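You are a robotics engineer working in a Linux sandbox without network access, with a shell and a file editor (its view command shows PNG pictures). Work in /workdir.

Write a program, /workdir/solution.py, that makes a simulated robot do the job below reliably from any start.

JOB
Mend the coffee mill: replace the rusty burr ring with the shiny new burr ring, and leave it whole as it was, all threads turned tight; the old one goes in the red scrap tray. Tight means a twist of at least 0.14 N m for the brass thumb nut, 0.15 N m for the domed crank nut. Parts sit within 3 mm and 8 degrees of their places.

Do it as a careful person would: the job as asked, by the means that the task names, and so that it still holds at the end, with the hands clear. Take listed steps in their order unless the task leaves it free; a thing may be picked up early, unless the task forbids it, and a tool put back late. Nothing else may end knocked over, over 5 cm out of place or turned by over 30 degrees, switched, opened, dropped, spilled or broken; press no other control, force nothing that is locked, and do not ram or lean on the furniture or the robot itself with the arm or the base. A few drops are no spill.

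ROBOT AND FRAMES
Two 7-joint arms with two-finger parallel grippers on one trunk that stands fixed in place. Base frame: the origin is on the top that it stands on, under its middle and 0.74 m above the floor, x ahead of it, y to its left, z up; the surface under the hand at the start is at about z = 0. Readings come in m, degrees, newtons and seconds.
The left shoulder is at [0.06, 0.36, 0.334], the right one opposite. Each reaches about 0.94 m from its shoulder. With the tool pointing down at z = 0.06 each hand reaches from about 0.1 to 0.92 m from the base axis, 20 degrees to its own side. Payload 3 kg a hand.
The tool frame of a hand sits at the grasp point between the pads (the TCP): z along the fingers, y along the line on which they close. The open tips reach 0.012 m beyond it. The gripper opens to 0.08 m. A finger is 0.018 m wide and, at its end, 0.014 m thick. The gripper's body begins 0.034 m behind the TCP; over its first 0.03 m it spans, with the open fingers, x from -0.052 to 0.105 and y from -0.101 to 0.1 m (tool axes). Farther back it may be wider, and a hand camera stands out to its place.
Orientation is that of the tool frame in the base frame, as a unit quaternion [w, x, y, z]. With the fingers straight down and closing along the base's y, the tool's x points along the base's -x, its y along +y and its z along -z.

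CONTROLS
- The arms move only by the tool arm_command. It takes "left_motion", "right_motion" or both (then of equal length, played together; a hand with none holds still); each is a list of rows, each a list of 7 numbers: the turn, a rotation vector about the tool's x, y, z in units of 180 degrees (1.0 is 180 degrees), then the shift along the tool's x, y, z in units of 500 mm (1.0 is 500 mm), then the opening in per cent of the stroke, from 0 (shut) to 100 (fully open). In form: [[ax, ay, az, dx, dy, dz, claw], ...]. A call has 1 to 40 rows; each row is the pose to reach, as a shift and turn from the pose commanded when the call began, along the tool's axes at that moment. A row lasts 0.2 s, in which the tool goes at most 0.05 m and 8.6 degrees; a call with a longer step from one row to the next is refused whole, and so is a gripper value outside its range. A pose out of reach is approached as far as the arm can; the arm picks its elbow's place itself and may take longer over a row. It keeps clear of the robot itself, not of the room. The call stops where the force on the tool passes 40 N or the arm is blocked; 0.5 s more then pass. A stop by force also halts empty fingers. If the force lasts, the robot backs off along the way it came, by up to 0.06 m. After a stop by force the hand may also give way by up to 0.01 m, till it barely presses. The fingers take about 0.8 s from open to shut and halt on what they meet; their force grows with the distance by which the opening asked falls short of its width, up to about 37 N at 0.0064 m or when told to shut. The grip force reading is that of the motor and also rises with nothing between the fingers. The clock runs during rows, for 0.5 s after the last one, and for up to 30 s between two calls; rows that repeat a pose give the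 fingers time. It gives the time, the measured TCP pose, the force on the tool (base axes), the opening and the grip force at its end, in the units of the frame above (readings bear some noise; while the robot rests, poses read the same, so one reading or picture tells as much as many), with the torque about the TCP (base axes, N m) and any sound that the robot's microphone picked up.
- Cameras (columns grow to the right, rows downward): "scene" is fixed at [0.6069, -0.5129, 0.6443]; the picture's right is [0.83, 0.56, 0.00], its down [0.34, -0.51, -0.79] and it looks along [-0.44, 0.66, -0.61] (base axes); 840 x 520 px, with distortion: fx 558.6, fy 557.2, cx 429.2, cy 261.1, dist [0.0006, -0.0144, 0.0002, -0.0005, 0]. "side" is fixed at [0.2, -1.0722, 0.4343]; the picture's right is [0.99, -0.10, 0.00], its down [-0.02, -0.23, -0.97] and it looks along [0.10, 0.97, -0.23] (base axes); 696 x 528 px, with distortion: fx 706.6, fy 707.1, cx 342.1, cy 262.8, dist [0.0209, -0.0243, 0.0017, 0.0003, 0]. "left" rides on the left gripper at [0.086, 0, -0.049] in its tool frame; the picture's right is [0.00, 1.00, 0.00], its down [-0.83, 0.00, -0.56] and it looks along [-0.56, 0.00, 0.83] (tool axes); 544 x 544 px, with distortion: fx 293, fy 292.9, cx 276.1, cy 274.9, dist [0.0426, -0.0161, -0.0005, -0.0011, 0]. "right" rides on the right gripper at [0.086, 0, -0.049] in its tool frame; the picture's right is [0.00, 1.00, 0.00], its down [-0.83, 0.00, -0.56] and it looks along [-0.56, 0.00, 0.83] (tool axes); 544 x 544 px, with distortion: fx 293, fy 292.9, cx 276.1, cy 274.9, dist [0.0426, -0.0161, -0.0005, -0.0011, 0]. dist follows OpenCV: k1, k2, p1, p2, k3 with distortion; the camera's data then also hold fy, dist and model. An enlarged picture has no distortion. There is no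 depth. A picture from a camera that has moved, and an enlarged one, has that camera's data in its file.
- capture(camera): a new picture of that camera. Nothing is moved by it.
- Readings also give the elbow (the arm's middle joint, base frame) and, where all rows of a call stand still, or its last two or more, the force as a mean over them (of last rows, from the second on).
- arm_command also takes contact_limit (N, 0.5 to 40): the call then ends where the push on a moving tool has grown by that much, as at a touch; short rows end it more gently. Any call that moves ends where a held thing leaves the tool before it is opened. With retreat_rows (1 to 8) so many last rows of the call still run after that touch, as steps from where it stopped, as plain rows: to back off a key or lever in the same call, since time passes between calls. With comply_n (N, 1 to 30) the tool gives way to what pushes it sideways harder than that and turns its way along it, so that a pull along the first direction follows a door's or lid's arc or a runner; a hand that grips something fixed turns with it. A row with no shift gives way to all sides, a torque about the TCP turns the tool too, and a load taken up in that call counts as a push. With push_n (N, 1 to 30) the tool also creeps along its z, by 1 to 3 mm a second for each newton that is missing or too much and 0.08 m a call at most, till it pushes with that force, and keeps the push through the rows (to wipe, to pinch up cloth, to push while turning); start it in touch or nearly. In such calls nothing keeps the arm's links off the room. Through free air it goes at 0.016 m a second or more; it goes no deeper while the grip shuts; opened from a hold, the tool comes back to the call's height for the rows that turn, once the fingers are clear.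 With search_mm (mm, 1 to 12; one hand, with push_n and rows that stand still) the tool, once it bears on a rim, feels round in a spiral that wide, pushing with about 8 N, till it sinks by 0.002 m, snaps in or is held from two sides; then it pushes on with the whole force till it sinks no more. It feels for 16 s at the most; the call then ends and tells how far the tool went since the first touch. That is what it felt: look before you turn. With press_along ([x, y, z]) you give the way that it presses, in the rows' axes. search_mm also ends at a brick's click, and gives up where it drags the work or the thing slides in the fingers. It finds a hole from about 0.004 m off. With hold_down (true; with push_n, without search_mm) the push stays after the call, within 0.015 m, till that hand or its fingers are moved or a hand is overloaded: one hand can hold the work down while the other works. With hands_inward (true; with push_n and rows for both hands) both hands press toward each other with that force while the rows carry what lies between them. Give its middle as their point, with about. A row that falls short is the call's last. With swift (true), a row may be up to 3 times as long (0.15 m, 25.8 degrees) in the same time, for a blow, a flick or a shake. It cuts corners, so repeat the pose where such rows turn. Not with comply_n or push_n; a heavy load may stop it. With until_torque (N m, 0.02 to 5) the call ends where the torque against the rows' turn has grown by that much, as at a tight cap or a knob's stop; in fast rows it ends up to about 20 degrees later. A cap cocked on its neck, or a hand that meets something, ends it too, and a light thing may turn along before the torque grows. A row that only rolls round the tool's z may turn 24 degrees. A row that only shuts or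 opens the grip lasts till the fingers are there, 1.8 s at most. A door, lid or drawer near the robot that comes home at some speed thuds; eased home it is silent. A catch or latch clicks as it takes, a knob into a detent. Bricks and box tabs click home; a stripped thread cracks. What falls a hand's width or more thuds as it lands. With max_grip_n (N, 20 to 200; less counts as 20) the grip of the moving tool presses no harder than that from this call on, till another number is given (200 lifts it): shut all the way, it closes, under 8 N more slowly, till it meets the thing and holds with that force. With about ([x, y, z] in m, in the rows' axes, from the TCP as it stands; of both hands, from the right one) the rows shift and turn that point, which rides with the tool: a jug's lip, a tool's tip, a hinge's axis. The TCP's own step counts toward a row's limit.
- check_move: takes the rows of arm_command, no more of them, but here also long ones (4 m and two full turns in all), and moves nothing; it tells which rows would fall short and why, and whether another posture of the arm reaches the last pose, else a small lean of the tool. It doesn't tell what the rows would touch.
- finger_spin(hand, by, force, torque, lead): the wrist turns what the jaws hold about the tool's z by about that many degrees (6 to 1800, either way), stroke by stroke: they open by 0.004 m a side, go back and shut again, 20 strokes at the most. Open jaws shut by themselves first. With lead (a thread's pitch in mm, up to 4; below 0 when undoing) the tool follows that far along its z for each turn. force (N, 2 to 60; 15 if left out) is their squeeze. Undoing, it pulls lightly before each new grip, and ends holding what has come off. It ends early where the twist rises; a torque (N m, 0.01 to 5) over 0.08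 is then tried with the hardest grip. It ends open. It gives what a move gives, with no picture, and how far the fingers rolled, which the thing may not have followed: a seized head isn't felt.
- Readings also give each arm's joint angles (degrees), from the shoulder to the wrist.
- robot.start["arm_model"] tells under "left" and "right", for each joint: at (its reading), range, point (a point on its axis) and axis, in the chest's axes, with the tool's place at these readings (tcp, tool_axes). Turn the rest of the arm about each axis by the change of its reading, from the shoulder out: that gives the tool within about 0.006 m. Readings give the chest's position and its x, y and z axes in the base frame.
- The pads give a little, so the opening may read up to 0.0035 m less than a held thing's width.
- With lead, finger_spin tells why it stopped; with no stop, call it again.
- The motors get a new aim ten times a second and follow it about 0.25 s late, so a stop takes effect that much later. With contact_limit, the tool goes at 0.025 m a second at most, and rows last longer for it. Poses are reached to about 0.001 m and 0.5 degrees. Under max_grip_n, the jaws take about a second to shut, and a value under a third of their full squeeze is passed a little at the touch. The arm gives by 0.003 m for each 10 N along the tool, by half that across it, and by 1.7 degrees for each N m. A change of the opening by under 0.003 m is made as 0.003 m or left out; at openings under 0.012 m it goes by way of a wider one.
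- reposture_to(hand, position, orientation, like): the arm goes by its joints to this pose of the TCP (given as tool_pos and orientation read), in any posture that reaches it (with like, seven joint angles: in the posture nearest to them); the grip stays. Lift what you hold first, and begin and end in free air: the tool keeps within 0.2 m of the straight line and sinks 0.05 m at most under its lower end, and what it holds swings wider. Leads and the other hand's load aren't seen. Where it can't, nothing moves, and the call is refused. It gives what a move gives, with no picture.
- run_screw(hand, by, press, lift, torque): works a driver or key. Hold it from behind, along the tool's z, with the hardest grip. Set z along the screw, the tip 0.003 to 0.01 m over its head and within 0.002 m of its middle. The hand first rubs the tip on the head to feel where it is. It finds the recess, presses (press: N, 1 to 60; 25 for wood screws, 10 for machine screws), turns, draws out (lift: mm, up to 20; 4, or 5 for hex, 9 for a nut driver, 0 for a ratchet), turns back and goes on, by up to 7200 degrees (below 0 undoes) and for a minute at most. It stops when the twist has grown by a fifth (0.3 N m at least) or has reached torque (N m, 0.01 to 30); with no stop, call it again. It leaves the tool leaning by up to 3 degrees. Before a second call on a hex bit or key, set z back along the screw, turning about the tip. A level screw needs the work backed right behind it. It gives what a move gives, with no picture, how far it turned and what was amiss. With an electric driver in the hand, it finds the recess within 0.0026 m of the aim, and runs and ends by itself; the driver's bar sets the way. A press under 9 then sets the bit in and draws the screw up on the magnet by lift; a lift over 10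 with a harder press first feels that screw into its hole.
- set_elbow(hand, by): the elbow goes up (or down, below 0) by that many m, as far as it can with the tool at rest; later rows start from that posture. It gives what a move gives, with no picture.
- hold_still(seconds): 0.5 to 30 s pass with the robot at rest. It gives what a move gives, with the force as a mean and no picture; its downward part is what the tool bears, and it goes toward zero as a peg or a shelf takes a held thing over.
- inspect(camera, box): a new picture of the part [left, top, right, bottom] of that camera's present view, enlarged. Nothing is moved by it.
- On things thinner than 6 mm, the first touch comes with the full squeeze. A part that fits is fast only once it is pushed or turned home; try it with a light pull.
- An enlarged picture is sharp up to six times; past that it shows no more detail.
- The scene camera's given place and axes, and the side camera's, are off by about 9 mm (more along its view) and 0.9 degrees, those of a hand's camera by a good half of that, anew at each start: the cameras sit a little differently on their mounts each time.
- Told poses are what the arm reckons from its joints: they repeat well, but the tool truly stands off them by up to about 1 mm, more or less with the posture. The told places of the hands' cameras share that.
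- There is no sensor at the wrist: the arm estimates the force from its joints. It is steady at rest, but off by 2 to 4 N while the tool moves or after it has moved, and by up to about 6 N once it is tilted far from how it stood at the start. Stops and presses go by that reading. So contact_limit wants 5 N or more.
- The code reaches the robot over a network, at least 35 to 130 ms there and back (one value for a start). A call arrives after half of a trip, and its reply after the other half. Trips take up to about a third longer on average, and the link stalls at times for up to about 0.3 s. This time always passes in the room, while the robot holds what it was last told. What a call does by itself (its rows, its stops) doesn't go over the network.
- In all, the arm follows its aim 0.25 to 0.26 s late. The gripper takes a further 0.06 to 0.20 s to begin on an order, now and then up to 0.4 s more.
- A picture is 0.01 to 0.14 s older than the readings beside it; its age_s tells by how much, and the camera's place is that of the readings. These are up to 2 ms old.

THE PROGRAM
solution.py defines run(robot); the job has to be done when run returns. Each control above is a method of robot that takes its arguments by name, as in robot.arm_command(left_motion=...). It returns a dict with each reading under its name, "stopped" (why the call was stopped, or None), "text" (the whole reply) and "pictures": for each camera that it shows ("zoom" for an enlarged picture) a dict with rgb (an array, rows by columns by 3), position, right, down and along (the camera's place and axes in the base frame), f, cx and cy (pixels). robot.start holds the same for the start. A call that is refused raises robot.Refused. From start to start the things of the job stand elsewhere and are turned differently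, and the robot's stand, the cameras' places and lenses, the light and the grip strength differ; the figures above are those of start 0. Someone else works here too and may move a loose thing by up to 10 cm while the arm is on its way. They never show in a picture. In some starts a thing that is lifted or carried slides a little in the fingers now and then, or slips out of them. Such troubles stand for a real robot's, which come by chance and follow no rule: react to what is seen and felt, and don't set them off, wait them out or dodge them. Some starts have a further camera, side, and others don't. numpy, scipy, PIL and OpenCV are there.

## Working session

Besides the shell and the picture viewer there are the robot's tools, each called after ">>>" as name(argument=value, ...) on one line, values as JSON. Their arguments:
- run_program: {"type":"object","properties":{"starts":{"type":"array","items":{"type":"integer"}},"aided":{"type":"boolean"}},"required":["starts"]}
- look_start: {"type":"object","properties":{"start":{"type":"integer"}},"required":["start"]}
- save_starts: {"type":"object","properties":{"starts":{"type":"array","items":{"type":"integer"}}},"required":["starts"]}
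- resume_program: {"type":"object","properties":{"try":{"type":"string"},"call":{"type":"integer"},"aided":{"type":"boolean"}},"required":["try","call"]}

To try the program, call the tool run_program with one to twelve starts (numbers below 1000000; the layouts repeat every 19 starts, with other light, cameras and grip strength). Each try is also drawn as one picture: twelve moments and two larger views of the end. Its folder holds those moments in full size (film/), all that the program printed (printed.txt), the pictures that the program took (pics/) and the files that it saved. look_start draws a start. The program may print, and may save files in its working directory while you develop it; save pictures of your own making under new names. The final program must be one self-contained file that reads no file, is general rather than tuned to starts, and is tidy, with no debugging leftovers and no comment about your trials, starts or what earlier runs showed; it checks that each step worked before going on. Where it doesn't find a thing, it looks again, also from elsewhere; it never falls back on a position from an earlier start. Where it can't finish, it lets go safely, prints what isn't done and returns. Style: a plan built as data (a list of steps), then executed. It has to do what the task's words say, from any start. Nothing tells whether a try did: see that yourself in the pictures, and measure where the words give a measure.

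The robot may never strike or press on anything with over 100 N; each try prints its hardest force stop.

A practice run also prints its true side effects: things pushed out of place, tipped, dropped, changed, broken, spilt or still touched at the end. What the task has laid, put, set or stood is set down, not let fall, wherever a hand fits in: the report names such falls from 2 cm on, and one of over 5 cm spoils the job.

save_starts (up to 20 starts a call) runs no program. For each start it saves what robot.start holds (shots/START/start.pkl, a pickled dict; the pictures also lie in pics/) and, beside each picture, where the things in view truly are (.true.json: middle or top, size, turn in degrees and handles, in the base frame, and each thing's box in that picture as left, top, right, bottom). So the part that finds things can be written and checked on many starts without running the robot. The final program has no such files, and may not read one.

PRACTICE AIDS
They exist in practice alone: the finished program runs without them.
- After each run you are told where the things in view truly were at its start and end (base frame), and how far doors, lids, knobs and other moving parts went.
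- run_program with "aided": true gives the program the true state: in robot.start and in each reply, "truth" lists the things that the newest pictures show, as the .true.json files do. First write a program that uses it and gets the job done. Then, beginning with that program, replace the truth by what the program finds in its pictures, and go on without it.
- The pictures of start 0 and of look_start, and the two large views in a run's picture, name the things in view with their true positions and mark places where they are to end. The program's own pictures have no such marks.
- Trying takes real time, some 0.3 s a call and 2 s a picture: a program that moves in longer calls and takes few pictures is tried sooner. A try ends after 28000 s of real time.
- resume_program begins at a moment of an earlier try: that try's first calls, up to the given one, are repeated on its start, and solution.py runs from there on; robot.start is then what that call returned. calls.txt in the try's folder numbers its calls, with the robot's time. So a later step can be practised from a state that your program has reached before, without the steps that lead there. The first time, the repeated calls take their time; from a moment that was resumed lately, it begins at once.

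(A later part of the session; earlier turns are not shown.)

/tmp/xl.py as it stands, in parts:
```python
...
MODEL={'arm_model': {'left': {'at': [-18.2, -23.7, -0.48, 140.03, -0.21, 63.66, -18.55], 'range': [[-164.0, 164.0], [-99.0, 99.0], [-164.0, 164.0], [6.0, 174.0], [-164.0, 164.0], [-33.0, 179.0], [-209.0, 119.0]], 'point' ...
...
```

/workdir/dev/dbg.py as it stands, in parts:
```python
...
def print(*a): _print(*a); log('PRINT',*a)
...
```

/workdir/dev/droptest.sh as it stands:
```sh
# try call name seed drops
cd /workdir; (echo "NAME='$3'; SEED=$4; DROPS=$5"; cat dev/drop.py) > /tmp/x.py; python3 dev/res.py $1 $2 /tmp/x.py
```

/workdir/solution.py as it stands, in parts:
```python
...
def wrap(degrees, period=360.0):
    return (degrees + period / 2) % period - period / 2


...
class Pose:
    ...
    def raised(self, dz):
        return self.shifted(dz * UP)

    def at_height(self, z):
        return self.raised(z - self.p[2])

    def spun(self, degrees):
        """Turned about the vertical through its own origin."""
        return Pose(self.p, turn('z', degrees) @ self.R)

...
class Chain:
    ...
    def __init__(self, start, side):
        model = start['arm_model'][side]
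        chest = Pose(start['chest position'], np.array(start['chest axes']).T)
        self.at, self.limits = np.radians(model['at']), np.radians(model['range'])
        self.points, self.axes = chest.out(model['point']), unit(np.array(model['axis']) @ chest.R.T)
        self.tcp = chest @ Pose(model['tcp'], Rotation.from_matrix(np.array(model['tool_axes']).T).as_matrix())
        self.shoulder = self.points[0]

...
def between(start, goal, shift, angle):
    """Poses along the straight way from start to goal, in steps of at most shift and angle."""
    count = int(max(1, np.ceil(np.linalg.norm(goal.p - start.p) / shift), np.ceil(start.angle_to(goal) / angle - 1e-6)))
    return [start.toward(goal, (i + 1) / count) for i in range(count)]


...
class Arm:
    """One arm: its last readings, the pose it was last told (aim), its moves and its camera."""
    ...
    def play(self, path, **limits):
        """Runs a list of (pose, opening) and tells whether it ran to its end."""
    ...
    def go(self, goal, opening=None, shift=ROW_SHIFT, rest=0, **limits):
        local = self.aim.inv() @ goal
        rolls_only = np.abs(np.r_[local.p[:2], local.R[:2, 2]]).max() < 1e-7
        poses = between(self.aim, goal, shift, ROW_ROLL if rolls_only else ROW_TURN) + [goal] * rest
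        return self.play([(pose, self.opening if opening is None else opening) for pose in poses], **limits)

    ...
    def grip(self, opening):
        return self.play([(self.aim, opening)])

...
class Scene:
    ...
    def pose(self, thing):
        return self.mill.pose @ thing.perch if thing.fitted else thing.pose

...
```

```bash
cd /workdir; sed -n 705,745p runs/060_start81/log.txt | cut -c1-260; grep -l "turn_mill" runs/0[56]*/log.txt | while read f; do echo $f $(grep -c "^  turn_mill" $f); done
```

```text
    #472 t1002.5 Rarm2 p[0.1291, 0.1005, 0.2602] F[-4.1, -0.3, 0.1] Tz-0.05 w0.0296 g0.0 J[-9, 66, 104, 134, -64, 83, -70]  
    #474 t1003.9 Rarm4 p[0.1293, 0.1006, 0.2602] F[-3.1, -0.1, 0.8] Tz-0.06 w0.0296 g0.1 J[-7, 75, 105, 134, -69, 90, -128]  
  =best_match coffee mill (0.1284,0.1004,0.0000|-75.1,0.0) ([473, 475], 0.68) was (0.1299,0.1011,0.0000|-75.3,0.0)
  =confirm second thumb nut [ 0.1 -0.8  0.2][-0.5 -0.2  0. ] ([473, 475, 476], 0.88)
STEP turn_back  call 476 t1003.9
  turn_mill  
  travel  merit 1.99 to (0.1284,0.1004,0.2600|-135.1,180.0) end (0.1284,0.1004,0.2600|-133.4,180.0) q[ 80.  -9.   2. 140.   0.  49.  36.]
    #477 t1006.9 Rarm5 p[0.1294, 0.0997, 0.4406] F[-2.9, -1.8, -1.5] Tz-0.08 w0.0296 g0.1 J[-3, 66, 122, 116, -53, 104, -132]  
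    #478 t1011.9 Rrep0 p[0.1797, 0.0393, 0.4398] F[-1.7, -1.3, -0.1] Tz-0.11 w0.0296 g0.1 J[74, -26, 0, 129, 0, 77, 28]  
    #479 t1013.5 Rarm5 p[0.1286, 0.1002, 0.2597] F[-1.5, 0.4, -2.0] Tz0.04 w0.0296 g0.1 J[74, -8, 7, 140, 1, 49, 36]  
    #481 t1014.5 Rarm2 p[0.1288, 0.1002, 0.26] F[-2.2, 0.7, -2.1] Tz0.03 w0.0296 g0.1 J[74, -9, 7, 140, 2, 49, 36]  
    #483 t1015.9 Rarm4 p[0.1285, 0.1007, 0.2597] F[-1.7, -0.6, 0.0] Tz-0.09 w0.0296 g0.1 J[68, -9, 13, 140, 2, 49, 95]  
  =best_match coffee mill (0.1282,0.1000,0.0000|-75.1,0.0) ([482, 484], 0.75) was (0.1284,0.1004,0.0000|-75.1,0.0)
    #485 t1017.4 Rarm1 p[0.128, 0.1003, 0.2446] F[-2.0, 1.1, -0.5] Tz-0.16 w0.0296 g0.0 J[68, -7, 14, 141, 2, 46, 95]  
    #486 t1018.5 Rarm1 p[0.1279, 0.1002, 0.2446] F[-1.9, 1.2, -0.3] Tz-0.15 w0.08 g0.0 J[68, -7, 14, 141, 2, 46, 95]  
    #487 t1019.3 Rarm1 p[0.1279, 0.1002, 0.205] F[-2.2, -1.5, -1.2] Tz0.12 w0.08 g0.0 J[68, -3, 14, 143, 1, 40, 96]  
    #488 t1022.4 Rarm13 p[0.128, 0.1, 0.145] F[-2.2, -0.8, -0.4] Tz0.14 w0.08 g0.0 J[67, 6, 14, 144, -3, 31, 99]  
    #489 t1023.9 Rarm1 p[0.1283, 0.1004, 0.1451] F[0.6, 1.8, -0.1] Tz0.14 w0.0616 g44.6 J[67, 6, 14, 144, -3, 31, 99]  
    #490 t1026.1 Rarm16 p[0.1281, 0.0995, 0.1451] F[-1.5, 0.4, 0.9] Tz-0.15 w0.0616 g44.6 J[65, 5, 16, 144, -3, 31, 72] stopped in row 9 (right hand): the force on the tool passed its limit at 40 N (the readings are from after the stop); the commanded pose is 
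        T box[([0.128, 0.099, 0.087], -50.0, 0)] new[([0.128, 0.099, 0.093], -50.0, 0)] hopper[([0.128, 0.1, 0.118], -5.0, 0)] thumb[([0.196, 0.093, 0.103], 160.0, 0), ([0.061, 0.105, 0.103], -163.0, 0)]
PRINT stand the mill as it stood : the right arm was stopped: stopped in row 9 (right hand): the force on the tool passed its limit at 40 N (the readings are from after the stop); the commanded pose is now the measured one
  recover  
    #491 t1027.6 Rarm1 p[0.1281, 0.0995, 0.1451] F[-1.2, 0.0, 0.3] Tz-0.02 w0.0708 g0.0 J[65, 5, 16, 144, -3, 31, 72]  
    #492 t1029.1 Rarm5 p[0.1282, 0.0992, 0.1655] F[-4.7, 1.1, -1.0] Tz-0.1 w0.0708 g0.1 J[64, 2, 17, 144, -1, 34, 71]  
    #493 t1030.0 Rarm2 p[0.1279, 0.0997, 0.2449] F[-1.4, 0.4, -0.6] Tz-0.05 w0.0708 g0.0 J[64, -8, 18, 141, 3, 46, 68]  
    #494 t1030.8 Rarm1 p[0.1279, 0.0991, 0.2599] F[-2.2, -1.5, -1.8] Tz-0.04 w0.0708 g0.0 J[64, -9, 17, 140, 4, 49, 68]  
  find coffee mill 
  travel  merit 1.96 to (0.1873,0.1105,0.4600|-170.0,158.0) end (0.1873,0.1105,0.4600|-170.0,158.0) q[ 65.  -6.   2. 107.  18.  92.  56.]
    #495 t1032.7 Rrep0 p[0.1871, 0.1104, 0.4603] F[-0.5, 1.2, -1.1] Tz-0.13 w0.0708 g0.0 J[58, -7, 9, 107, 19, 92, 55]  
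    #496 t1033.4 Rarm1 p[0.1871, 0.1104, 0.46] F[-0.6, 1.5, -1.1] Tz-0.12 w0.0708 g0.0 J[58, -6, 9, 107, 19, 92, 55]  
    #498 t1034.4 Rarm1 p[0.1868, 0.1105, 0.4598] F[-1.3, 0.7, -1.1] Tz-0.12 w0.0796 g0.1 J[58, -7, 9, 107, 19, 92, 55]  
  =best_match coffee mill (0.1282,0.0987,0.0000|-50.0,0.0) ([499], 0.79) was (0.1282,0.1000,0.0000|-59.1,0.0)
STEP turn_back  call 499 t1034.4
  turn_mill  
  travel  merit 1.99 to (0.1282,0.0987,0.2600|-125.0,180.0) end (0.1282,0.0987,0.2600|-148.4,180.0) q[ 79.  -9.   2. 140.   0.  49.  26.]
    #500 t1036.7 Rrep0 p[0.1279, 0.0984, 0.2598] F[-2.9, -1.8, -0.1] Tz0.05 w0.0796 g0.0 J[78, -9, 3, 140, 1, 49, 26]  
    #501 t1037.4 Rarm1 p[0.1278, 0.0985, 0.2597] F[-2.8, -2.0, -0.1] Tz0.02 w0.0796 g0.1 J[78, -9, 3, 140, 1, 49, 26]  
    #503 t1038.4 Rarm2 p[0.1278, 0.0985, 0.2597] F[-3.0, -1.9, 0.2] Tz0.04 w0.0796 g0.1 J[78, -9, 3, 140, 1, 49, 26]  
    #505 t1039.8 Rarm4 p[0.128, 0.0986, 0.2605] F[-1.9, 0.1, -1.4] Tz0.21 w0.0796 g0.0 J[72, -9, 9, 140, 2, 49, 85]  
  =best_match coffee mill (0.1282,0.0990,0.0000|-50.0,0.0) ([504, 506], 0.73) was (0.1282,0.0987,0.0000|-50.0,0.0)
    #507 t1041.4 Rarm1 p[0.1281, 0.0989, 0.2437] F[-3.8, -0.8, 1.3] Tz0.14 w0.0796 g0.0 J[72, -7, 10, 141, 2, 46, 85]  
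runs/058_start72/log.txt 2
runs/059_start72/log.txt 1
runs/060_start81/log.txt 3
runs/063_start86/log.txt 4
runs/063_start88/log.txt 3
```

```bash
cd /workdir; awk '$2>1000 && $2<1200' runs/064_start202/calls.txt | tr '\n' ';' | cut -c1-3500; ls runs/064_start202/pics | sed -n '170,215p' | tr '\n' ' '; ls runs/064_start202/film
```

```text
453 1002.1 s arm_command;454 1008.7 s arm_command;455 1013.7 s arm_command;456 1014.8 s arm_command;457 1015.6 s arm_command;458 1028.6 s finger_spin;459 1030.0 s arm_command;460 1030.8 s arm_command;461 1033.9 s arm_command;462 1035.4 s arm_command;463 1036.2 s arm_command;464 1037.4 s arm_command;465 1038.7 s arm_command;466 1039.7 s arm_command;467 1039.8 s inspect;468 1041.3 s arm_command;469 1041.4 s inspect;470 1041.6 s inspect;471 1046.4 s reposture_to;472 1048.2 s arm_command;473 1048.3 s check_move;474 1050.2 s arm_command;475 1050.3 s inspect;476 1051.9 s arm_command;477 1052.1 s inspect;478 1053.8 s arm_command;479 1055.2 s arm_command;480 1056.1 s arm_command;481 1059.3 s arm_command;482 1061.1 s arm_command;483 1065.0 s arm_command;484 1066.0 s arm_command;485 1067.7 s arm_command;486 1068.7 s arm_command;487 1069.5 s arm_command;488 1071.5 s reposture_to;489 1072.4 s arm_command;490 1072.7 s check_move;491 1073.7 s arm_command;492 1073.8 s inspect;493 1076.9 s reposture_to;494 1077.9 s arm_command;495 1078.0 s check_move;496 1079.0 s arm_command;497 1079.2 s inspect;498 1080.6 s arm_command;499 1080.8 s inspect;500 1082.5 s arm_command;501 1083.3 s arm_command;502 1084.2 s arm_command;503 1087.4 s arm_command;504 1089.1 s arm_command;505 1092.2 s arm_command;506 1093.2 s arm_command;507 1094.4 s arm_command;508 1095.3 s arm_command;509 1097.2 s reposture_to;510 1098.1 s arm_command;511 1098.2 s check_move;512 1099.0 s arm_command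;513 1099.1 s inspect;514 1103.6 s reposture_to;515 1104.4 s arm_command;516 1104.6 s check_move;517 1105.8 s arm_command;518 1107.7 s arm_command;519 1107.8 s inspect;520 1109.2 s arm_command;521 1109.4 s inspect;522 1110.4 s arm_command;523 1111.3 s arm_command;524 1114.5 s arm_command;525 1115.7 s arm_command;526 1115.9 s inspect;527 1118.4 s arm_command;528 1119.3 s arm_command;529 1121.0 s arm_command;530 1124.6 s reposture_to;531 1125.4 s arm_command;532 1125.5 s check_move;533 1126.6 s arm_command;534 1126.7 s inspect;535 1128.3 s arm_command;536 1128.5 s inspect;537 1129.5 s inspect;538 1131.8 s arm_command;539 1132.7 s arm_command;540 1134.7 s arm_command;541 1136.3 s arm_command;542 1137.9 s arm_command;543 1138.0 s inspect;544 1143.7 s arm_command;545 1144.9 s arm_command;546 1146.0 s arm_command;547 1147.0 s arm_command;548 1148.0 s arm_command;549 1148.2 s inspect;550 1149.6 s arm_command;551 1149.8 s inspect;552 1149.9 s inspect;553 1156.0 s reposture_to;554 1157.6 s arm_command;555 1157.8 s check_move;556 1158.8 s arm_command;557 1160.7 s arm_command;558 1160.8 s inspect;559 1162.2 s arm_command;560 1162.4 s inspect;561 1163.7 s arm_command;562 1164.5 s arm_command;563 1167.7 s arm_command;564 1169.0 s arm_command;565 1169.1 s inspect;566 1171.1 s arm_command;567 1172.3 s arm_command;568 1173.9 s arm_command;569 1176.5 s reposture_to;570 1177.7 s arm_command;571 1178.0 s check_move;572 1179.0 s arm_command;573 1179.2 s inspect;574 1180.8 s arm_command;575 1180.9 s inspect;576 1182.0 s inspect;577 1183.8 s arm_command;578 1184.7 s arm_command;579 1187.1 s arm_command;580 1188.1 s arm_command;581 1189.0 s arm_command;582 1196.2 s arm_command;
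522_zoom.png 523_zoom.json 523_zoom.png 528_zoom.json 528_zoom.png 530_zoom.json 530_zoom.png 545_zoom.json 545_zoom.png 550_zoom.json 550_zoom.png 552_zoom.json 552_zoom.png 567_zoom.json 567_zoom.png 573_zoom.json 573_zoom.png 575_zoom.json 575_zoom.png 580_zoom.json 580_zoom.png 588_zoom.json 588_zoom.png 590_zoom.json 590_zoom.png 591_zoom.json 591_zoom.png 597_zoom.json 597_zoom.png 604_zoom.json 604_zoom.png 606_zoom.json 606_zoom.png 607_zoom.json 607_zoom.png 613_zoom.json 613_zoom.png 615_zoom.json 615_zoom.png 620_zoom.json 620_zoom.png 628_zoom.json 628_zoom.png 630_zoom.json 630_zoom.png 631_zoom.json 00_0s.png
01_44s.png
02_85s.png
03_155s.png
04_221s.png
05_323s.png
06_462s.png
07_639s.png
08_837s.png
09_1034s.png
10_1215s.png
11_1414s.png
```

```bash
cd /workdir; cat > /tmp/x.py <<'E'

def run(robot):
    class R:
        start=dict(robot.hold_still(seconds=0.5)); Refused=robot.Refused
    import pickle
    R.start.update(MODEL); R.start['pictures']={'right':None}
    for n in ('arm_command','inspect','capture'): setattr(R,n,staticmethod(getattr(robot,n)))
    arm=Arm(R,'right'); start=arm.aim
    print(start.p,start.yaw,arm.width,np.degrees(arm.joints).round())
    import os
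    for i in range(1,23):
        ok=arm.play([(start.spun(SIGN*4*i),0)])
        print(i,ok,(1000*(arm.pose.p-start.p)).round(1),round(arm.pose.yaw-start.yaw,1),arm.force,arm.torque,arm.width,np.degrees(arm.joints).round().astype(int))
E
python3 - <<'E'
import pickle,json
s=pickle.load(open('/workdir/shots/12/start.pkl','rb'))
m={k:s[k] for k in('arm_model','chest position','chest axes')}
open('/tmp/x2.py','w').write('\nMODEL='+repr(json.loads(json.dumps(m)))+'\nSIGN=-1\n'+open('/tmp/x.py').read())
E
cat /tmp/solution_v064.py /tmp/x2.py > solution.py; python3 -m py_compile solution.py; cat runs/064_start202/pics/*_zoom.json | head -0; python3 - <<'E'
import json,glob
import numpy as np
for n in (507,508,522,523,528,530,545,550,552):
    try:
        j=json.load(open(f'/workdir/runs/064_start202/pics/{n}_zoom.json')); print(n,np.round(j['position'],3),np.round(j['right'],2))
    except Exception as e: print(n,e)
E
```

```text
507 [Errno 2] No such file or directory: '/workdir/runs/064_start202/pics/507_zoom.json'
508 [Errno 2] No such file or directory: '/workdir/runs/064_start202/pics/508_zoom.json'
522 [0.248 0.132 0.31 ] [-0.54 -0.84  0.  ]
523 [0.248 0.132 0.31 ] [-0.54 -0.84  0.  ]
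528 [0.11  0.124 0.31 ] [-0.63  0.77 -0.  ]
530 [0.096 0.21  0.31 ] [ 0.36  0.93 -0.  ]
545 [0.175 0.179 0.538] [-0.17  0.98 -0.  ]
550 [0.105 0.132 0.31 ] [-0.56  0.83  0.  ]
552 [0.099 0.217 0.309] [0.45 0.89 0.  ]
```

View /workdir/runs/064_start202/pics/545_zoom.png

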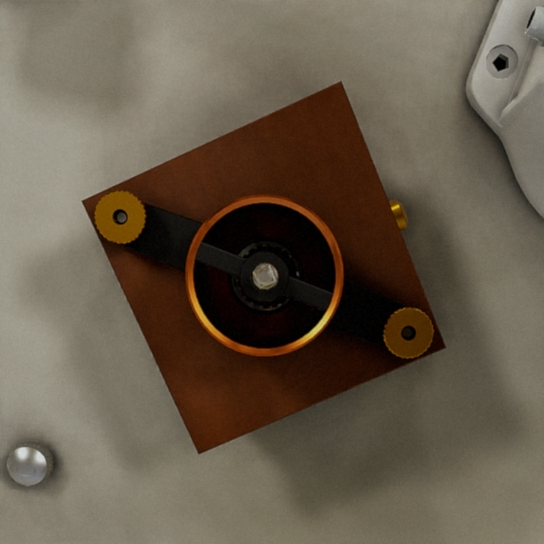

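View /workdir/runs/064_start202/film/07_639s.png

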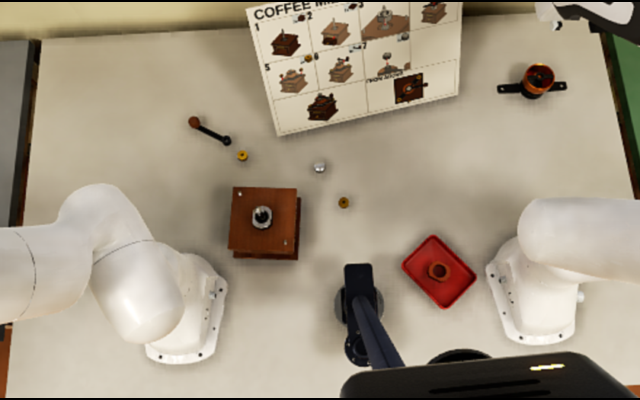

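```bash
cd /workdir; sed -i 's/^SIGN=-1/SIGN=1/' solution.py; tail -18 solution.py | cut -c1-160
```

```text
    mender.withdraw()
    print('The mill is mended.')

MODEL={'arm_model': {'left': {'at': [-21.51, -39.3, -2.42, 140.15, -1.51, 79.07, -23.02], 'range': [[-164.0, 164.0], [-99.0, 99.0], [-164.0, 164.0], [6.0, 174.0
SIGN=1

def run(robot):
    class R:
        start=dict(robot.hold_still(seconds=0.5)); Refused=robot.Refused
    import pickle
    R.start.update(MODEL); R.start['pictures']={'right':None}
    for n in ('arm_command','inspect','capture'): setattr(R,n,staticmethod(getattr(robot,n)))
    arm=Arm(R,'right'); start=arm.aim
    print(start.p,start.yaw,arm.width,np.degrees(arm.joints).round())
    import os
    for i in range(1,23):
        ok=arm.play([(start.spun(SIGN*4*i),0)])
        print(i,ok,(1000*(arm.pose.p-start.p)).round(1),round(arm.pose.yaw-start.yaw,1),arm.force,arm.torque,arm.width,np.degrees(arm.joints).round().astype(int
```

>>> resume_program(try="064_start202", call=482)

```text
start 202: the program ran to its end; ended at 1081 s after 23 calls; force stops 0; side effects: cm hopper is still touched; picture: runs/065_start202/film.png
truly, at the start (base frame, m): coffee mill box middle [0.178, 0.181, 0.087], turned -112.0 degrees; grounds drawer middle [0.163, 0.187, 0.031], turned -112.0 degrees; shiny new burr ring middle [0.316, -0.047, 0.011], turned -126.0 degrees; copper hopper middle [0.178, 0.181, 0.118], turned -67.0 degrees; mill crank middle [0.162, 0.143, 0.166], turned -112.0 degrees; brass thumb nut middle [0.204, 0.118, 0.103], turned -112.0 degrees; brass thumb nut middle [0.151, 0.243, 0.103], turned -112.0 degrees; domed crank nut middle [0.178, 0.181, 0.171], turned -112.0 degrees; rusty burr ring middle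 [0.178, 0.181, 0.093], turned -112.0 degrees; scrap top [0.062, -0.169, 0.004], turned 40.0 degrees; leaflet middle [0.517, -0.033, 0.133], turned -79.0 degrees
truly, at the end (base frame, m): coffee mill box middle [0.176, 0.178, 0.087], turned -118.0 degrees; grounds drawer middle [0.161, 0.186, 0.031], turned -118.0 degrees; shiny new burr ring middle [0.177, 0.179, 0.093], turned -118.0 degrees; copper hopper middle [0.177, 0.178, 0.118], turned -72.0 degrees; mill crank middle [0.4, 0.303, 0.019], turned 59.0 degrees; brass thumb nut middle [0.197, 0.114, 0.103], turned -8.0 degrees; brass thumb nut middle [0.156, 0.243, 0.103], turned 20.0 degrees; domed crank nut middle [0.304, 0.064, 0.01], turned -158.0 degrees; rusty burr ring middle [0.062, -0.169, 0.015], turned -120.0 degrees; scrap top [0.062, -0.169, 0.004], turned 40.0 degrees; red scrap tray middle [0.062, -0.169, 0.011], turned 40.0 degrees; leaflet middle [0.517, -0.033, 0.133], turned -79.0 degrees
[0.1761 0.1793 0.1447] 159.13395053482088 0.0638 [ 78.  17.  -0. 127.   0.  36.  99.]
1 True [ 0.2 -0.2 -0.1] 3.0 [0.4 0.2 0. ] [-0.38  0.05 -0.49] 0.0636 [ 78  17   0 127   0  36  96]
2 True [ 0.5  0.1 -0.3] 7.4 [ 0.9  3.  -1.5] [ 0.18 -0.27 -0.22] 0.0636 [ 77  17   1 127   0  36  91]
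3 True [ 0.4 -0.4 -0.3] 11.8 [ 0.   2.7 -1. ] [-0.16 -0.13 -0.17] 0.0628 [ 76  17   1 127  -1  36  87]
4 True [ 0.2 -0.4  0. ] 15.9 [-1.   0.9 -1.6] [-0.02 -0.22  0.05] 0.062 [ 76  17   2 127  -1  36  83]
5 True [ 1.  -0.2  0.3] 19.3 [ 1.4  1.3 -1.3] [-0.3  -0.05 -0.55] 0.0616 [ 75  17   3 127  -1  36  80]
6 True [0.5 0.2 0.5] -336.7 [ 1.2  6.5 -3. ] [-0.05  0.05 -0.32] 0.0616 [ 74  17   3 127  -1  36  76]
7 True [-0.3 -0.7  0.3] -332.9 [-3.2  0.5 -1.9] [ 0.09  0.15 -0.53] 0.0616 [ 74  17   4 127  -2  36  73]
8 True [ 1.5 -0.3  0.3] -328.9 [ 0.9  1.2 -1.3] [ 0.53  0.08 -0.42] 0.0618 [ 73  17   4 127  -2  36  69]
9 True [0.2 0.1 0.6] -324.7 [-0.7  1.4 -1.8] [ 0.52  0.23 -0.27] 0.0618 [ 72  17   5 127  -2  36  65]
10 True [-0.2 -0.3  0.5] -321.2 [-2.2 -1.6 -1. ] [ 0.23  0.27 -0.33] 0.0618 [ 72  17   6 127  -2  36  61]
11 True [ 0.8 -0.9  0.6] -316.8 [ 0.6  1.6 -0.9] [-0.45 -0.37 -0.68] 0.0618 [ 71  17   6 127  -3  36  58]
12 True [ 0.3 -0.5  0.6] -313.0 [ 2.4 -0.7 -2.5] [ 0.38  0.1  -0.28] 0.062 [ 71  17   7 127  -3  36  54]
13 True [-0.4 -0.3  0.4] -308.9 [-1.7  0.  -1. ] [-0.25 -0.25 -0.61] 0.062 [ 70  17   8 127  -4  36  50]
14 True [ 0.5 -0.7  0.6] -304.7 [ 0.6 -2.8 -1.8] [ 0.23  0.06 -0.35] 0.062 [ 69  17   8 127  -4  36  46]
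15 True [ 0.2 -0.8  0.6] -301.0 [-2.2 -2.   0.3] [-0.01 -0.15 -0.71] 0.062 [ 69  17   9 127  -4  36  43]
16 True [ 0.4 -0.6  0.6] -297.0 [-1.1  1.1 -2.5] [ 0.42  0.2  -0.36] 0.062 [ 68  17  10 127  -4  36  39]
17 True [ 0.5 -0.3  0.6] -293.0 [ 1.3 -1.2 -3.2] [ 0.06 -0.1  -0.53] 0.062 [ 67  17  10 127  -5  37  35]
18 True [-0.1 -0.5  0.7] -288.6 [ 0.1 -1.5 -0.1] [-0.26 -0.85 -0.75] 0.0622 [ 67  17  11 127  -5  37  31]
19 True [ 0.2 -0.9  0.7] -285.0 [-2.3  0.5 -3.2] [-0.14 -0.16 -0.56] 0.0622 [ 66  17  12 127  -6  37  27]
20 True [ 0.4 -0.3  0.7] -281.0 [-0.7  0.3 -2.6] [-0.17 -0.07 -0.42] 0.0622 [ 66  17  12 127  -6  37  24]
21 True [ 0.1 -0.6  0.7] -276.6 [-1.5  0.4 -1.5] [-0.22 -0.28 -0.48] 0.0622 [ 65  17  13 127  -6  37  20]
22 True [ 0.4 -1.   0.5] -273.1 [-1.1 -2.7 -1. ] [-0.13 -0.09 -0.48] 0.0624 [ 64  17  13 127  -6  36  16]
```

```bash
cd /workdir; python3 - <<'E'
s=open('solution.py').read()
i=s.rindex("    import os")
s=s[:i]+'''    for name,step,lift in [('4',4,0),('2',2,0),('4 lift2',4,0.002),('4 lift3',4,0.003),('7',7,0)]:
        out=[]
        for rep in range(4):
            for a,b in ((0,84),(84,0)):
                arm.go(start.spun(a),0.08); arm.grip(0)
                if lift: arm.go(start.spun(a).raised(lift),shift=0.001)
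                ok=arm.play([(p,0) for p in between(arm.aim,start.spun(b).raised(lift),0.04,step)])
                out.append(f"{'ok' if ok else 'STOP@%d'%wrap(arm.pose.yaw-start.yaw)} w{1000*arm.width:.1f} Fz{arm.force[2]:.0f} Tz{arm.torque[2]:.1f}")
                if lift: arm.go(arm.aim.at_height(start.p[2]),shift=0.001)
                arm.grip(0.08)
        print(name,' | '.join(out))
'''
open('solution.py','w').write(s)
E
python3 -m py_compile solution.py
```

```text
(no output)
```

>>> resume_program(try="064_start202", call=482)

```text
start 202: the program ran to its end; ended at 1481 s after 200 calls; force stops 1, the hardest at 40 N; side effects: cm hopper is still touched; picture: runs/066_start202/film.png
truly, at the start (base frame, m): coffee mill box middle [0.178, 0.181, 0.087], turned -112.0 degrees; grounds drawer middle [0.163, 0.187, 0.031], turned -112.0 degrees; shiny new burr ring middle [0.316, -0.047, 0.011], turned -126.0 degrees; copper hopper middle [0.178, 0.181, 0.118], turned -67.0 degrees; mill crank middle [0.162, 0.143, 0.166], turned -112.0 degrees; brass thumb nut middle [0.204, 0.118, 0.103], turned -112.0 degrees; brass thumb nut middle [0.151, 0.243, 0.103], turned -112.0 degrees; domed crank nut middle [0.178, 0.181, 0.171], turned -112.0 degrees; rusty burr ring middle [0.178, 0.181, 0.093], turned -112.0 degrees; scrap top [0.062, -0.169, 0.004], turned 40.0 degrees; leaflet middle [0.517, -0.033, 0.133], turned -79.0 degrees
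truly, at the end (base frame, m): coffee mill box middle [0.126, 0.116, 0.088], turned 79.0 degrees; grounds drawer middle [0.155, 0.112, 0.033], turned 79.0 degrees; copper hopper middle [0.126, 0.116, 0.12], turned 125.0 degrees; mill crank middle [0.4, 0.303, 0.019], turned 59.0 degrees; brass thumb nut middle [0.088, 0.172, 0.106], turned -171.0 degrees; brass thumb nut middle [0.165, 0.06, 0.103], turned -143.0 degrees; domed crank nut middle [0.304, 0.064, 0.01], turned -158.0 degrees; rusty burr ring middle [0.062, -0.169, 0.015], turned -120.0 degrees; scrap top [0.062, -0.169, 0.004], turned 40.0 degrees; red scrap tray middle [0.062, -0.169, 0.011], turned 40.0 degrees; leaflet middle [0.517, -0.033, 0.133], turned -79.0 degrees
[0.1761 0.1793 0.1447] 159.13395053482088 0.0638 [ 78.  17.  -0. 127.   0.  36.  99.]
4 ok w62.2 Fz-7 Tz-0.2 | ok w63.2 Fz0 Tz0.7 | STOP@22 w62.0 Fz-2 Tz0.1 | ok w63.6 Fz4 Tz0.7 | ok w61.6 Fz1 Tz0.1 | ok w62.8 Fz-6 Tz0.2 | ok w62.4 Fz-8 Tz-0.0 | ok w61.0 Fz-2 Tz0.3
2 STOP@25 w0.0 Fz-2 Tz0.1 | ok w0.0 Fz-1 Tz0.2 | ok w0.0 Fz-2 Tz0.2 | ok w0.0 Fz-2 Tz0.1 | ok w0.0 Fz-2 Tz0.0 | ok w0.0 Fz-1 Tz0.0 | ok w0.0 Fz-3 Tz0.1 | ok w0.0 Fz-2 Tz0.1
4 lift2 ok w0.0 Fz-2 Tz0.2 | ok w0.0 Fz-3 Tz0.1 | ok w0.0 Fz-3 Tz0.0 | ok w0.0 Fz-2 Tz0.1 | ok w0.0 Fz-2 Tz0.1 | ok w0.0 Fz-2 Tz0.2 | ok w0.0 Fz-3 Tz0.1 | ok w0.0 Fz-2 Tz0.1
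4 lift3 ok w0.0 Fz-1 Tz0.2 | ok w0.0 Fz-2 Tz0.0 | ok w0.0 Fz-1 Tz0.0 | ok w0.0 Fz-2 Tz0.0 | ok w0.0 Fz-1 Tz-0.0 | ok w0.0 Fz-2 Tz0.0 | ok w0.0 Fz-2 Tz0.1 | ok w0.0 Fz-2 Tz0.1
7 ok w0.0 Fz-1 Tz0.1 | ok w0.0 Fz-2 Tz0.0 | ok w0.0 Fz-2 Tz0.2 | ok w0.0 Fz-3 Tz0.0 | ok w0.0 Fz-1 Tz0.1 | ok w0.0 Fz-2 Tz0.1 | ok w0.0 Fz-2 Tz0.1 | ok w0.0 Fz-2 Tz0.1
```

View /workdir/runs/066_start202/film.png

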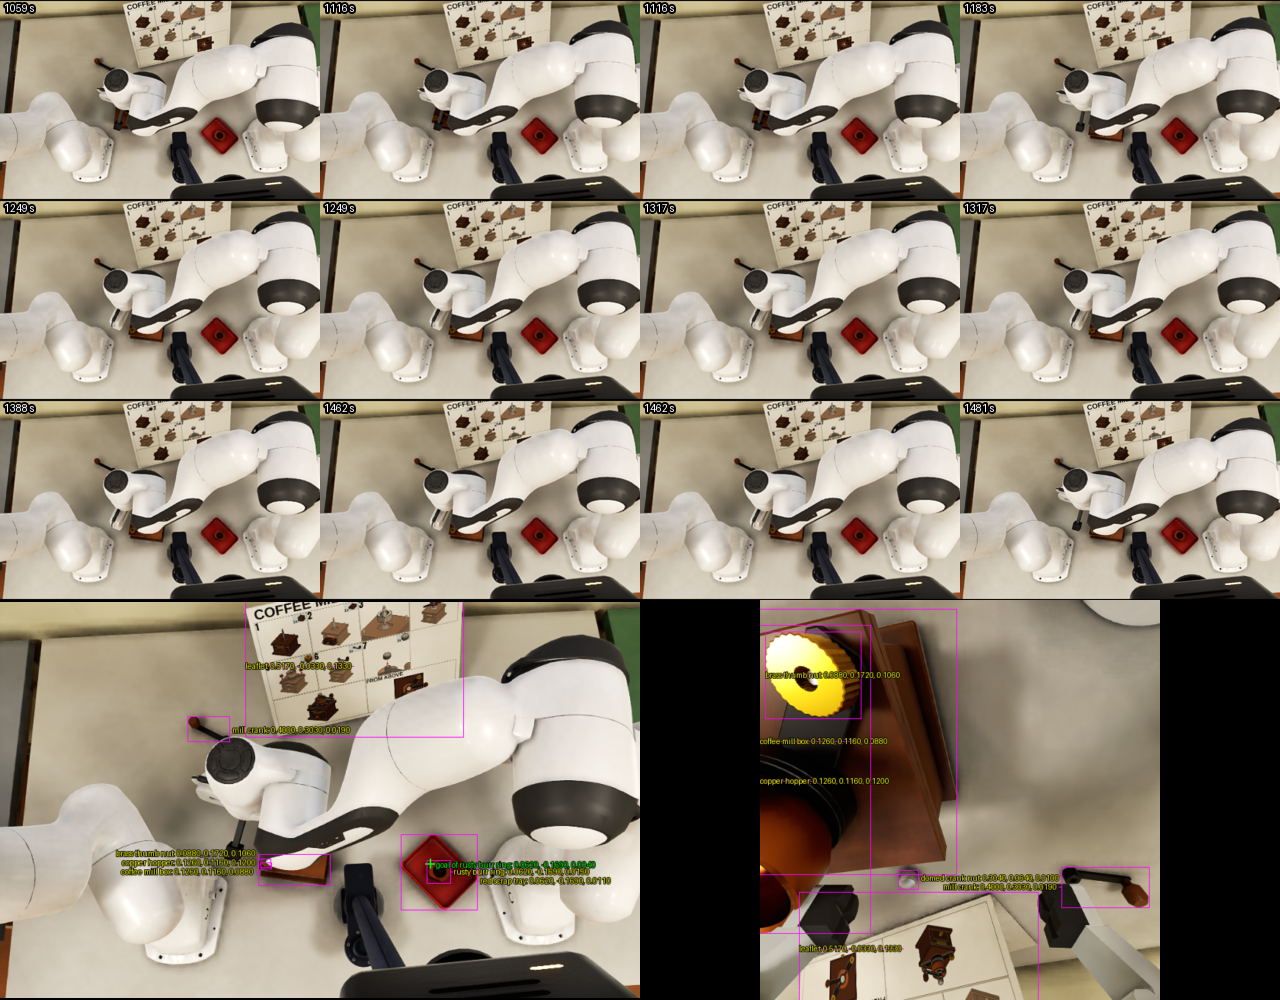

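```bash
cd /workdir; cp /tmp/solution_v064.py solution.py; grep -A14 "^  carry_mill" runs/061_start80/log.txt | cut -c1-250 | head -60
```

```text
  carry_mill  
  travel  merit 1.66 to (0.2053,0.0204,0.2600|148.7,180.0) end (0.2503,0.0984,0.2600|148.7,180.0) q[ 71. -19.  -2. 150.  -1.  48. 101.]
    #1 t672.8 Rrep0 p[0.2051, 0.0197, 0.2598] F[1.9, -1.9, 0.6] Tz-0.19 w0.0589 g0.1 J[71, -19, -2, 150, -1, 48, 101]  
        T box[([0.205, 0.02, 0.087], -76.0, 0)] new[([0.096, -0.035, 0.011], -57.0, 0)] hopper[([0.473, -0.44, 0.028], 30.0, 0)] crank[([0.473, -0.259, 0.019], 60.0, 0)] thumb[([0.352, 0.1, 0.008], -93.0, 0), ([0.279, 0.209, 0.008], 173.0, 0)] dome[(
    #2 t673.7 Rarm1 p[0.2054, 0.0197, 0.2599] F[2.0, -1.9, 0.6] Tz-0.19 w0.0589 g0.1 J[71, -19, -2, 150, -1, 48, 101]  
    #4 t674.9 Rarm2 p[0.2054, 0.0197, 0.2599] F[2.0, -1.8, 0.8] Tz-0.2 w0.0589 g0.1 J[71, -19, -2, 150, -1, 48, 101]  
  =best_match coffee mill (0.2043,0.0201,0.0000|-76.5,0.0) ([5], 0.86) was (0.2053,0.0204,0.0000|-76.3,0.0)
    #6 t676.6 Rarm1 p[0.2046, 0.0192, 0.2598] F[1.0, -1.7, 0.4] Tz-0.17 w0.0227 g0.1 J[71, -19, -2, 150, -1, 48, 101]  
    #7 t677.4 Rarm1 p[0.2047, 0.0195, 0.235] F[0.2, -1.2, -0.2] Tz-0.29 w0.0227 g0.0 J[71, -16, -2, 152, -1, 44, 101]  
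    #8 t680.9 Rarm13 p[0.2043, 0.0197, 0.1749] F[0.1, -2.4, -1.3] Tz-0.16 w0.0227 g0.1 J[70, -8, -1, 155, 0, 33, 100]  
    #9 t682.1 Rarm1 p[0.2044, 0.0199, 0.175] F[0.9, -1.0, -0.9] Tz-0.08 w0.0054 g39.9 J[70, -8, -1, 155, 0, 33, 101]  
    #10 t683.5 Rarm4 p[0.204, 0.0194, 0.1775] F[-0.7, -1.9, -14.8] Tz-0.17 w0.0054 g40.2 J[70, -8, -1, 154, 0, 34, 101]  
        T box[([0.204, 0.02, 0.09], -76.0, 0)]
    #11 t687.8 Rarm18 p[0.2493, 0.0978, 0.1819] F[2.3, -2.5, -14.7] Tz-0.1 w0.0054 g40.2 J[68, 5, -1, 138, 0, 38, 99]  
        T box[([0.249, 0.098, 0.094], -76.0, 0)]
--
  carry_mill  
  travel  merit 1.98 to (0.2488,0.0962,0.2600|148.4,180.0) end (0.2039,0.0192,0.2600|148.4,180.0) q[ 71.  -4.  -3. 135.  -0.  49.  99.]
    #73 t799.6 Rrep0 p[0.2486, 0.0958, 0.2597] F[-0.7, -2.3, -1.7] Tz-0.15 w0.0797 g0.1 J[62, -4, 6, 135, 0, 49, 99]  
    #74 t800.4 Rarm1 p[0.249, 0.0957, 0.26] F[-0.6, -2.7, -1.6] Tz-0.16 w0.0797 g0.1 J[62, -4, 6, 135, 0, 49, 99]  
    #76 t801.5 Rarm2 p[0.249, 0.0957, 0.2599] F[-0.6, -2.3, -1.8] Tz-0.16 w0.0797 g0.1 J[62, -4, 6, 135, 0, 49, 99]  
  =best_match coffee mill (0.2486,0.0970,0.0000|-76.6,0.0) ([77], 0.83) was (0.2488,0.0962,0.0000|-76.6,0.0)
    #78 t803.3 Rarm1 p[0.248, 0.097, 0.2598] F[-0.5, -3.3, -0.8] Tz-0.06 w0.0224 g0.1 J[62, -4, 6, 135, 0, 49, 99]  
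    #79 t804.2 Rarm1 p[0.2484, 0.0966, 0.2351] F[0.5, -2.1, -0.7] Tz-0.12 w0.0224 g0.1 J[61, -2, 6, 136, 0, 46, 99]  
    #80 t807.4 Rarm13 p[0.2485, 0.0965, 0.1745] F[0.3, -2.0, -1.4] Tz0.1 w0.0224 g0.1 J[61, 5, 7, 138, -1, 36, 100]  
    #81 t808.6 Rarm1 p[0.2488, 0.0975, 0.1746] F[2.2, 0.6, -0.3] Tz0.04 w0.0054 g39.6 J[61, 5, 7, 138, -1, 36, 100]  
    #82 t810.1 Rarm4 p[0.2481, 0.0956, 0.1774] F[1.2, -2.1, -13.9] Tz-0.14 w0.0054 g39.9 J[61, 5, 7, 138, -1, 37, 100]  
        T box[([0.249, 0.096, 0.09], -76.0, 0)]
    #83 t814.3 Rarm18 p[0.2031, 0.0199, 0.182] F[-0.1, -0.4, -13.8] Tz0.01 w0.0054 g39.9 J[62, -9, 8, 154, 2, 35, 100]  
        T box[([0.204, 0.02, 0.094], -76.0, 0)]
    #84 t816.0 Rarm5 p[0.2032, 0.0196, 0.175] F[0.0, -1.7, -13.9] Tz0.01 w0.0054 g39.4 J[61, -8, 8, 155, 2, 33, 100]  
```

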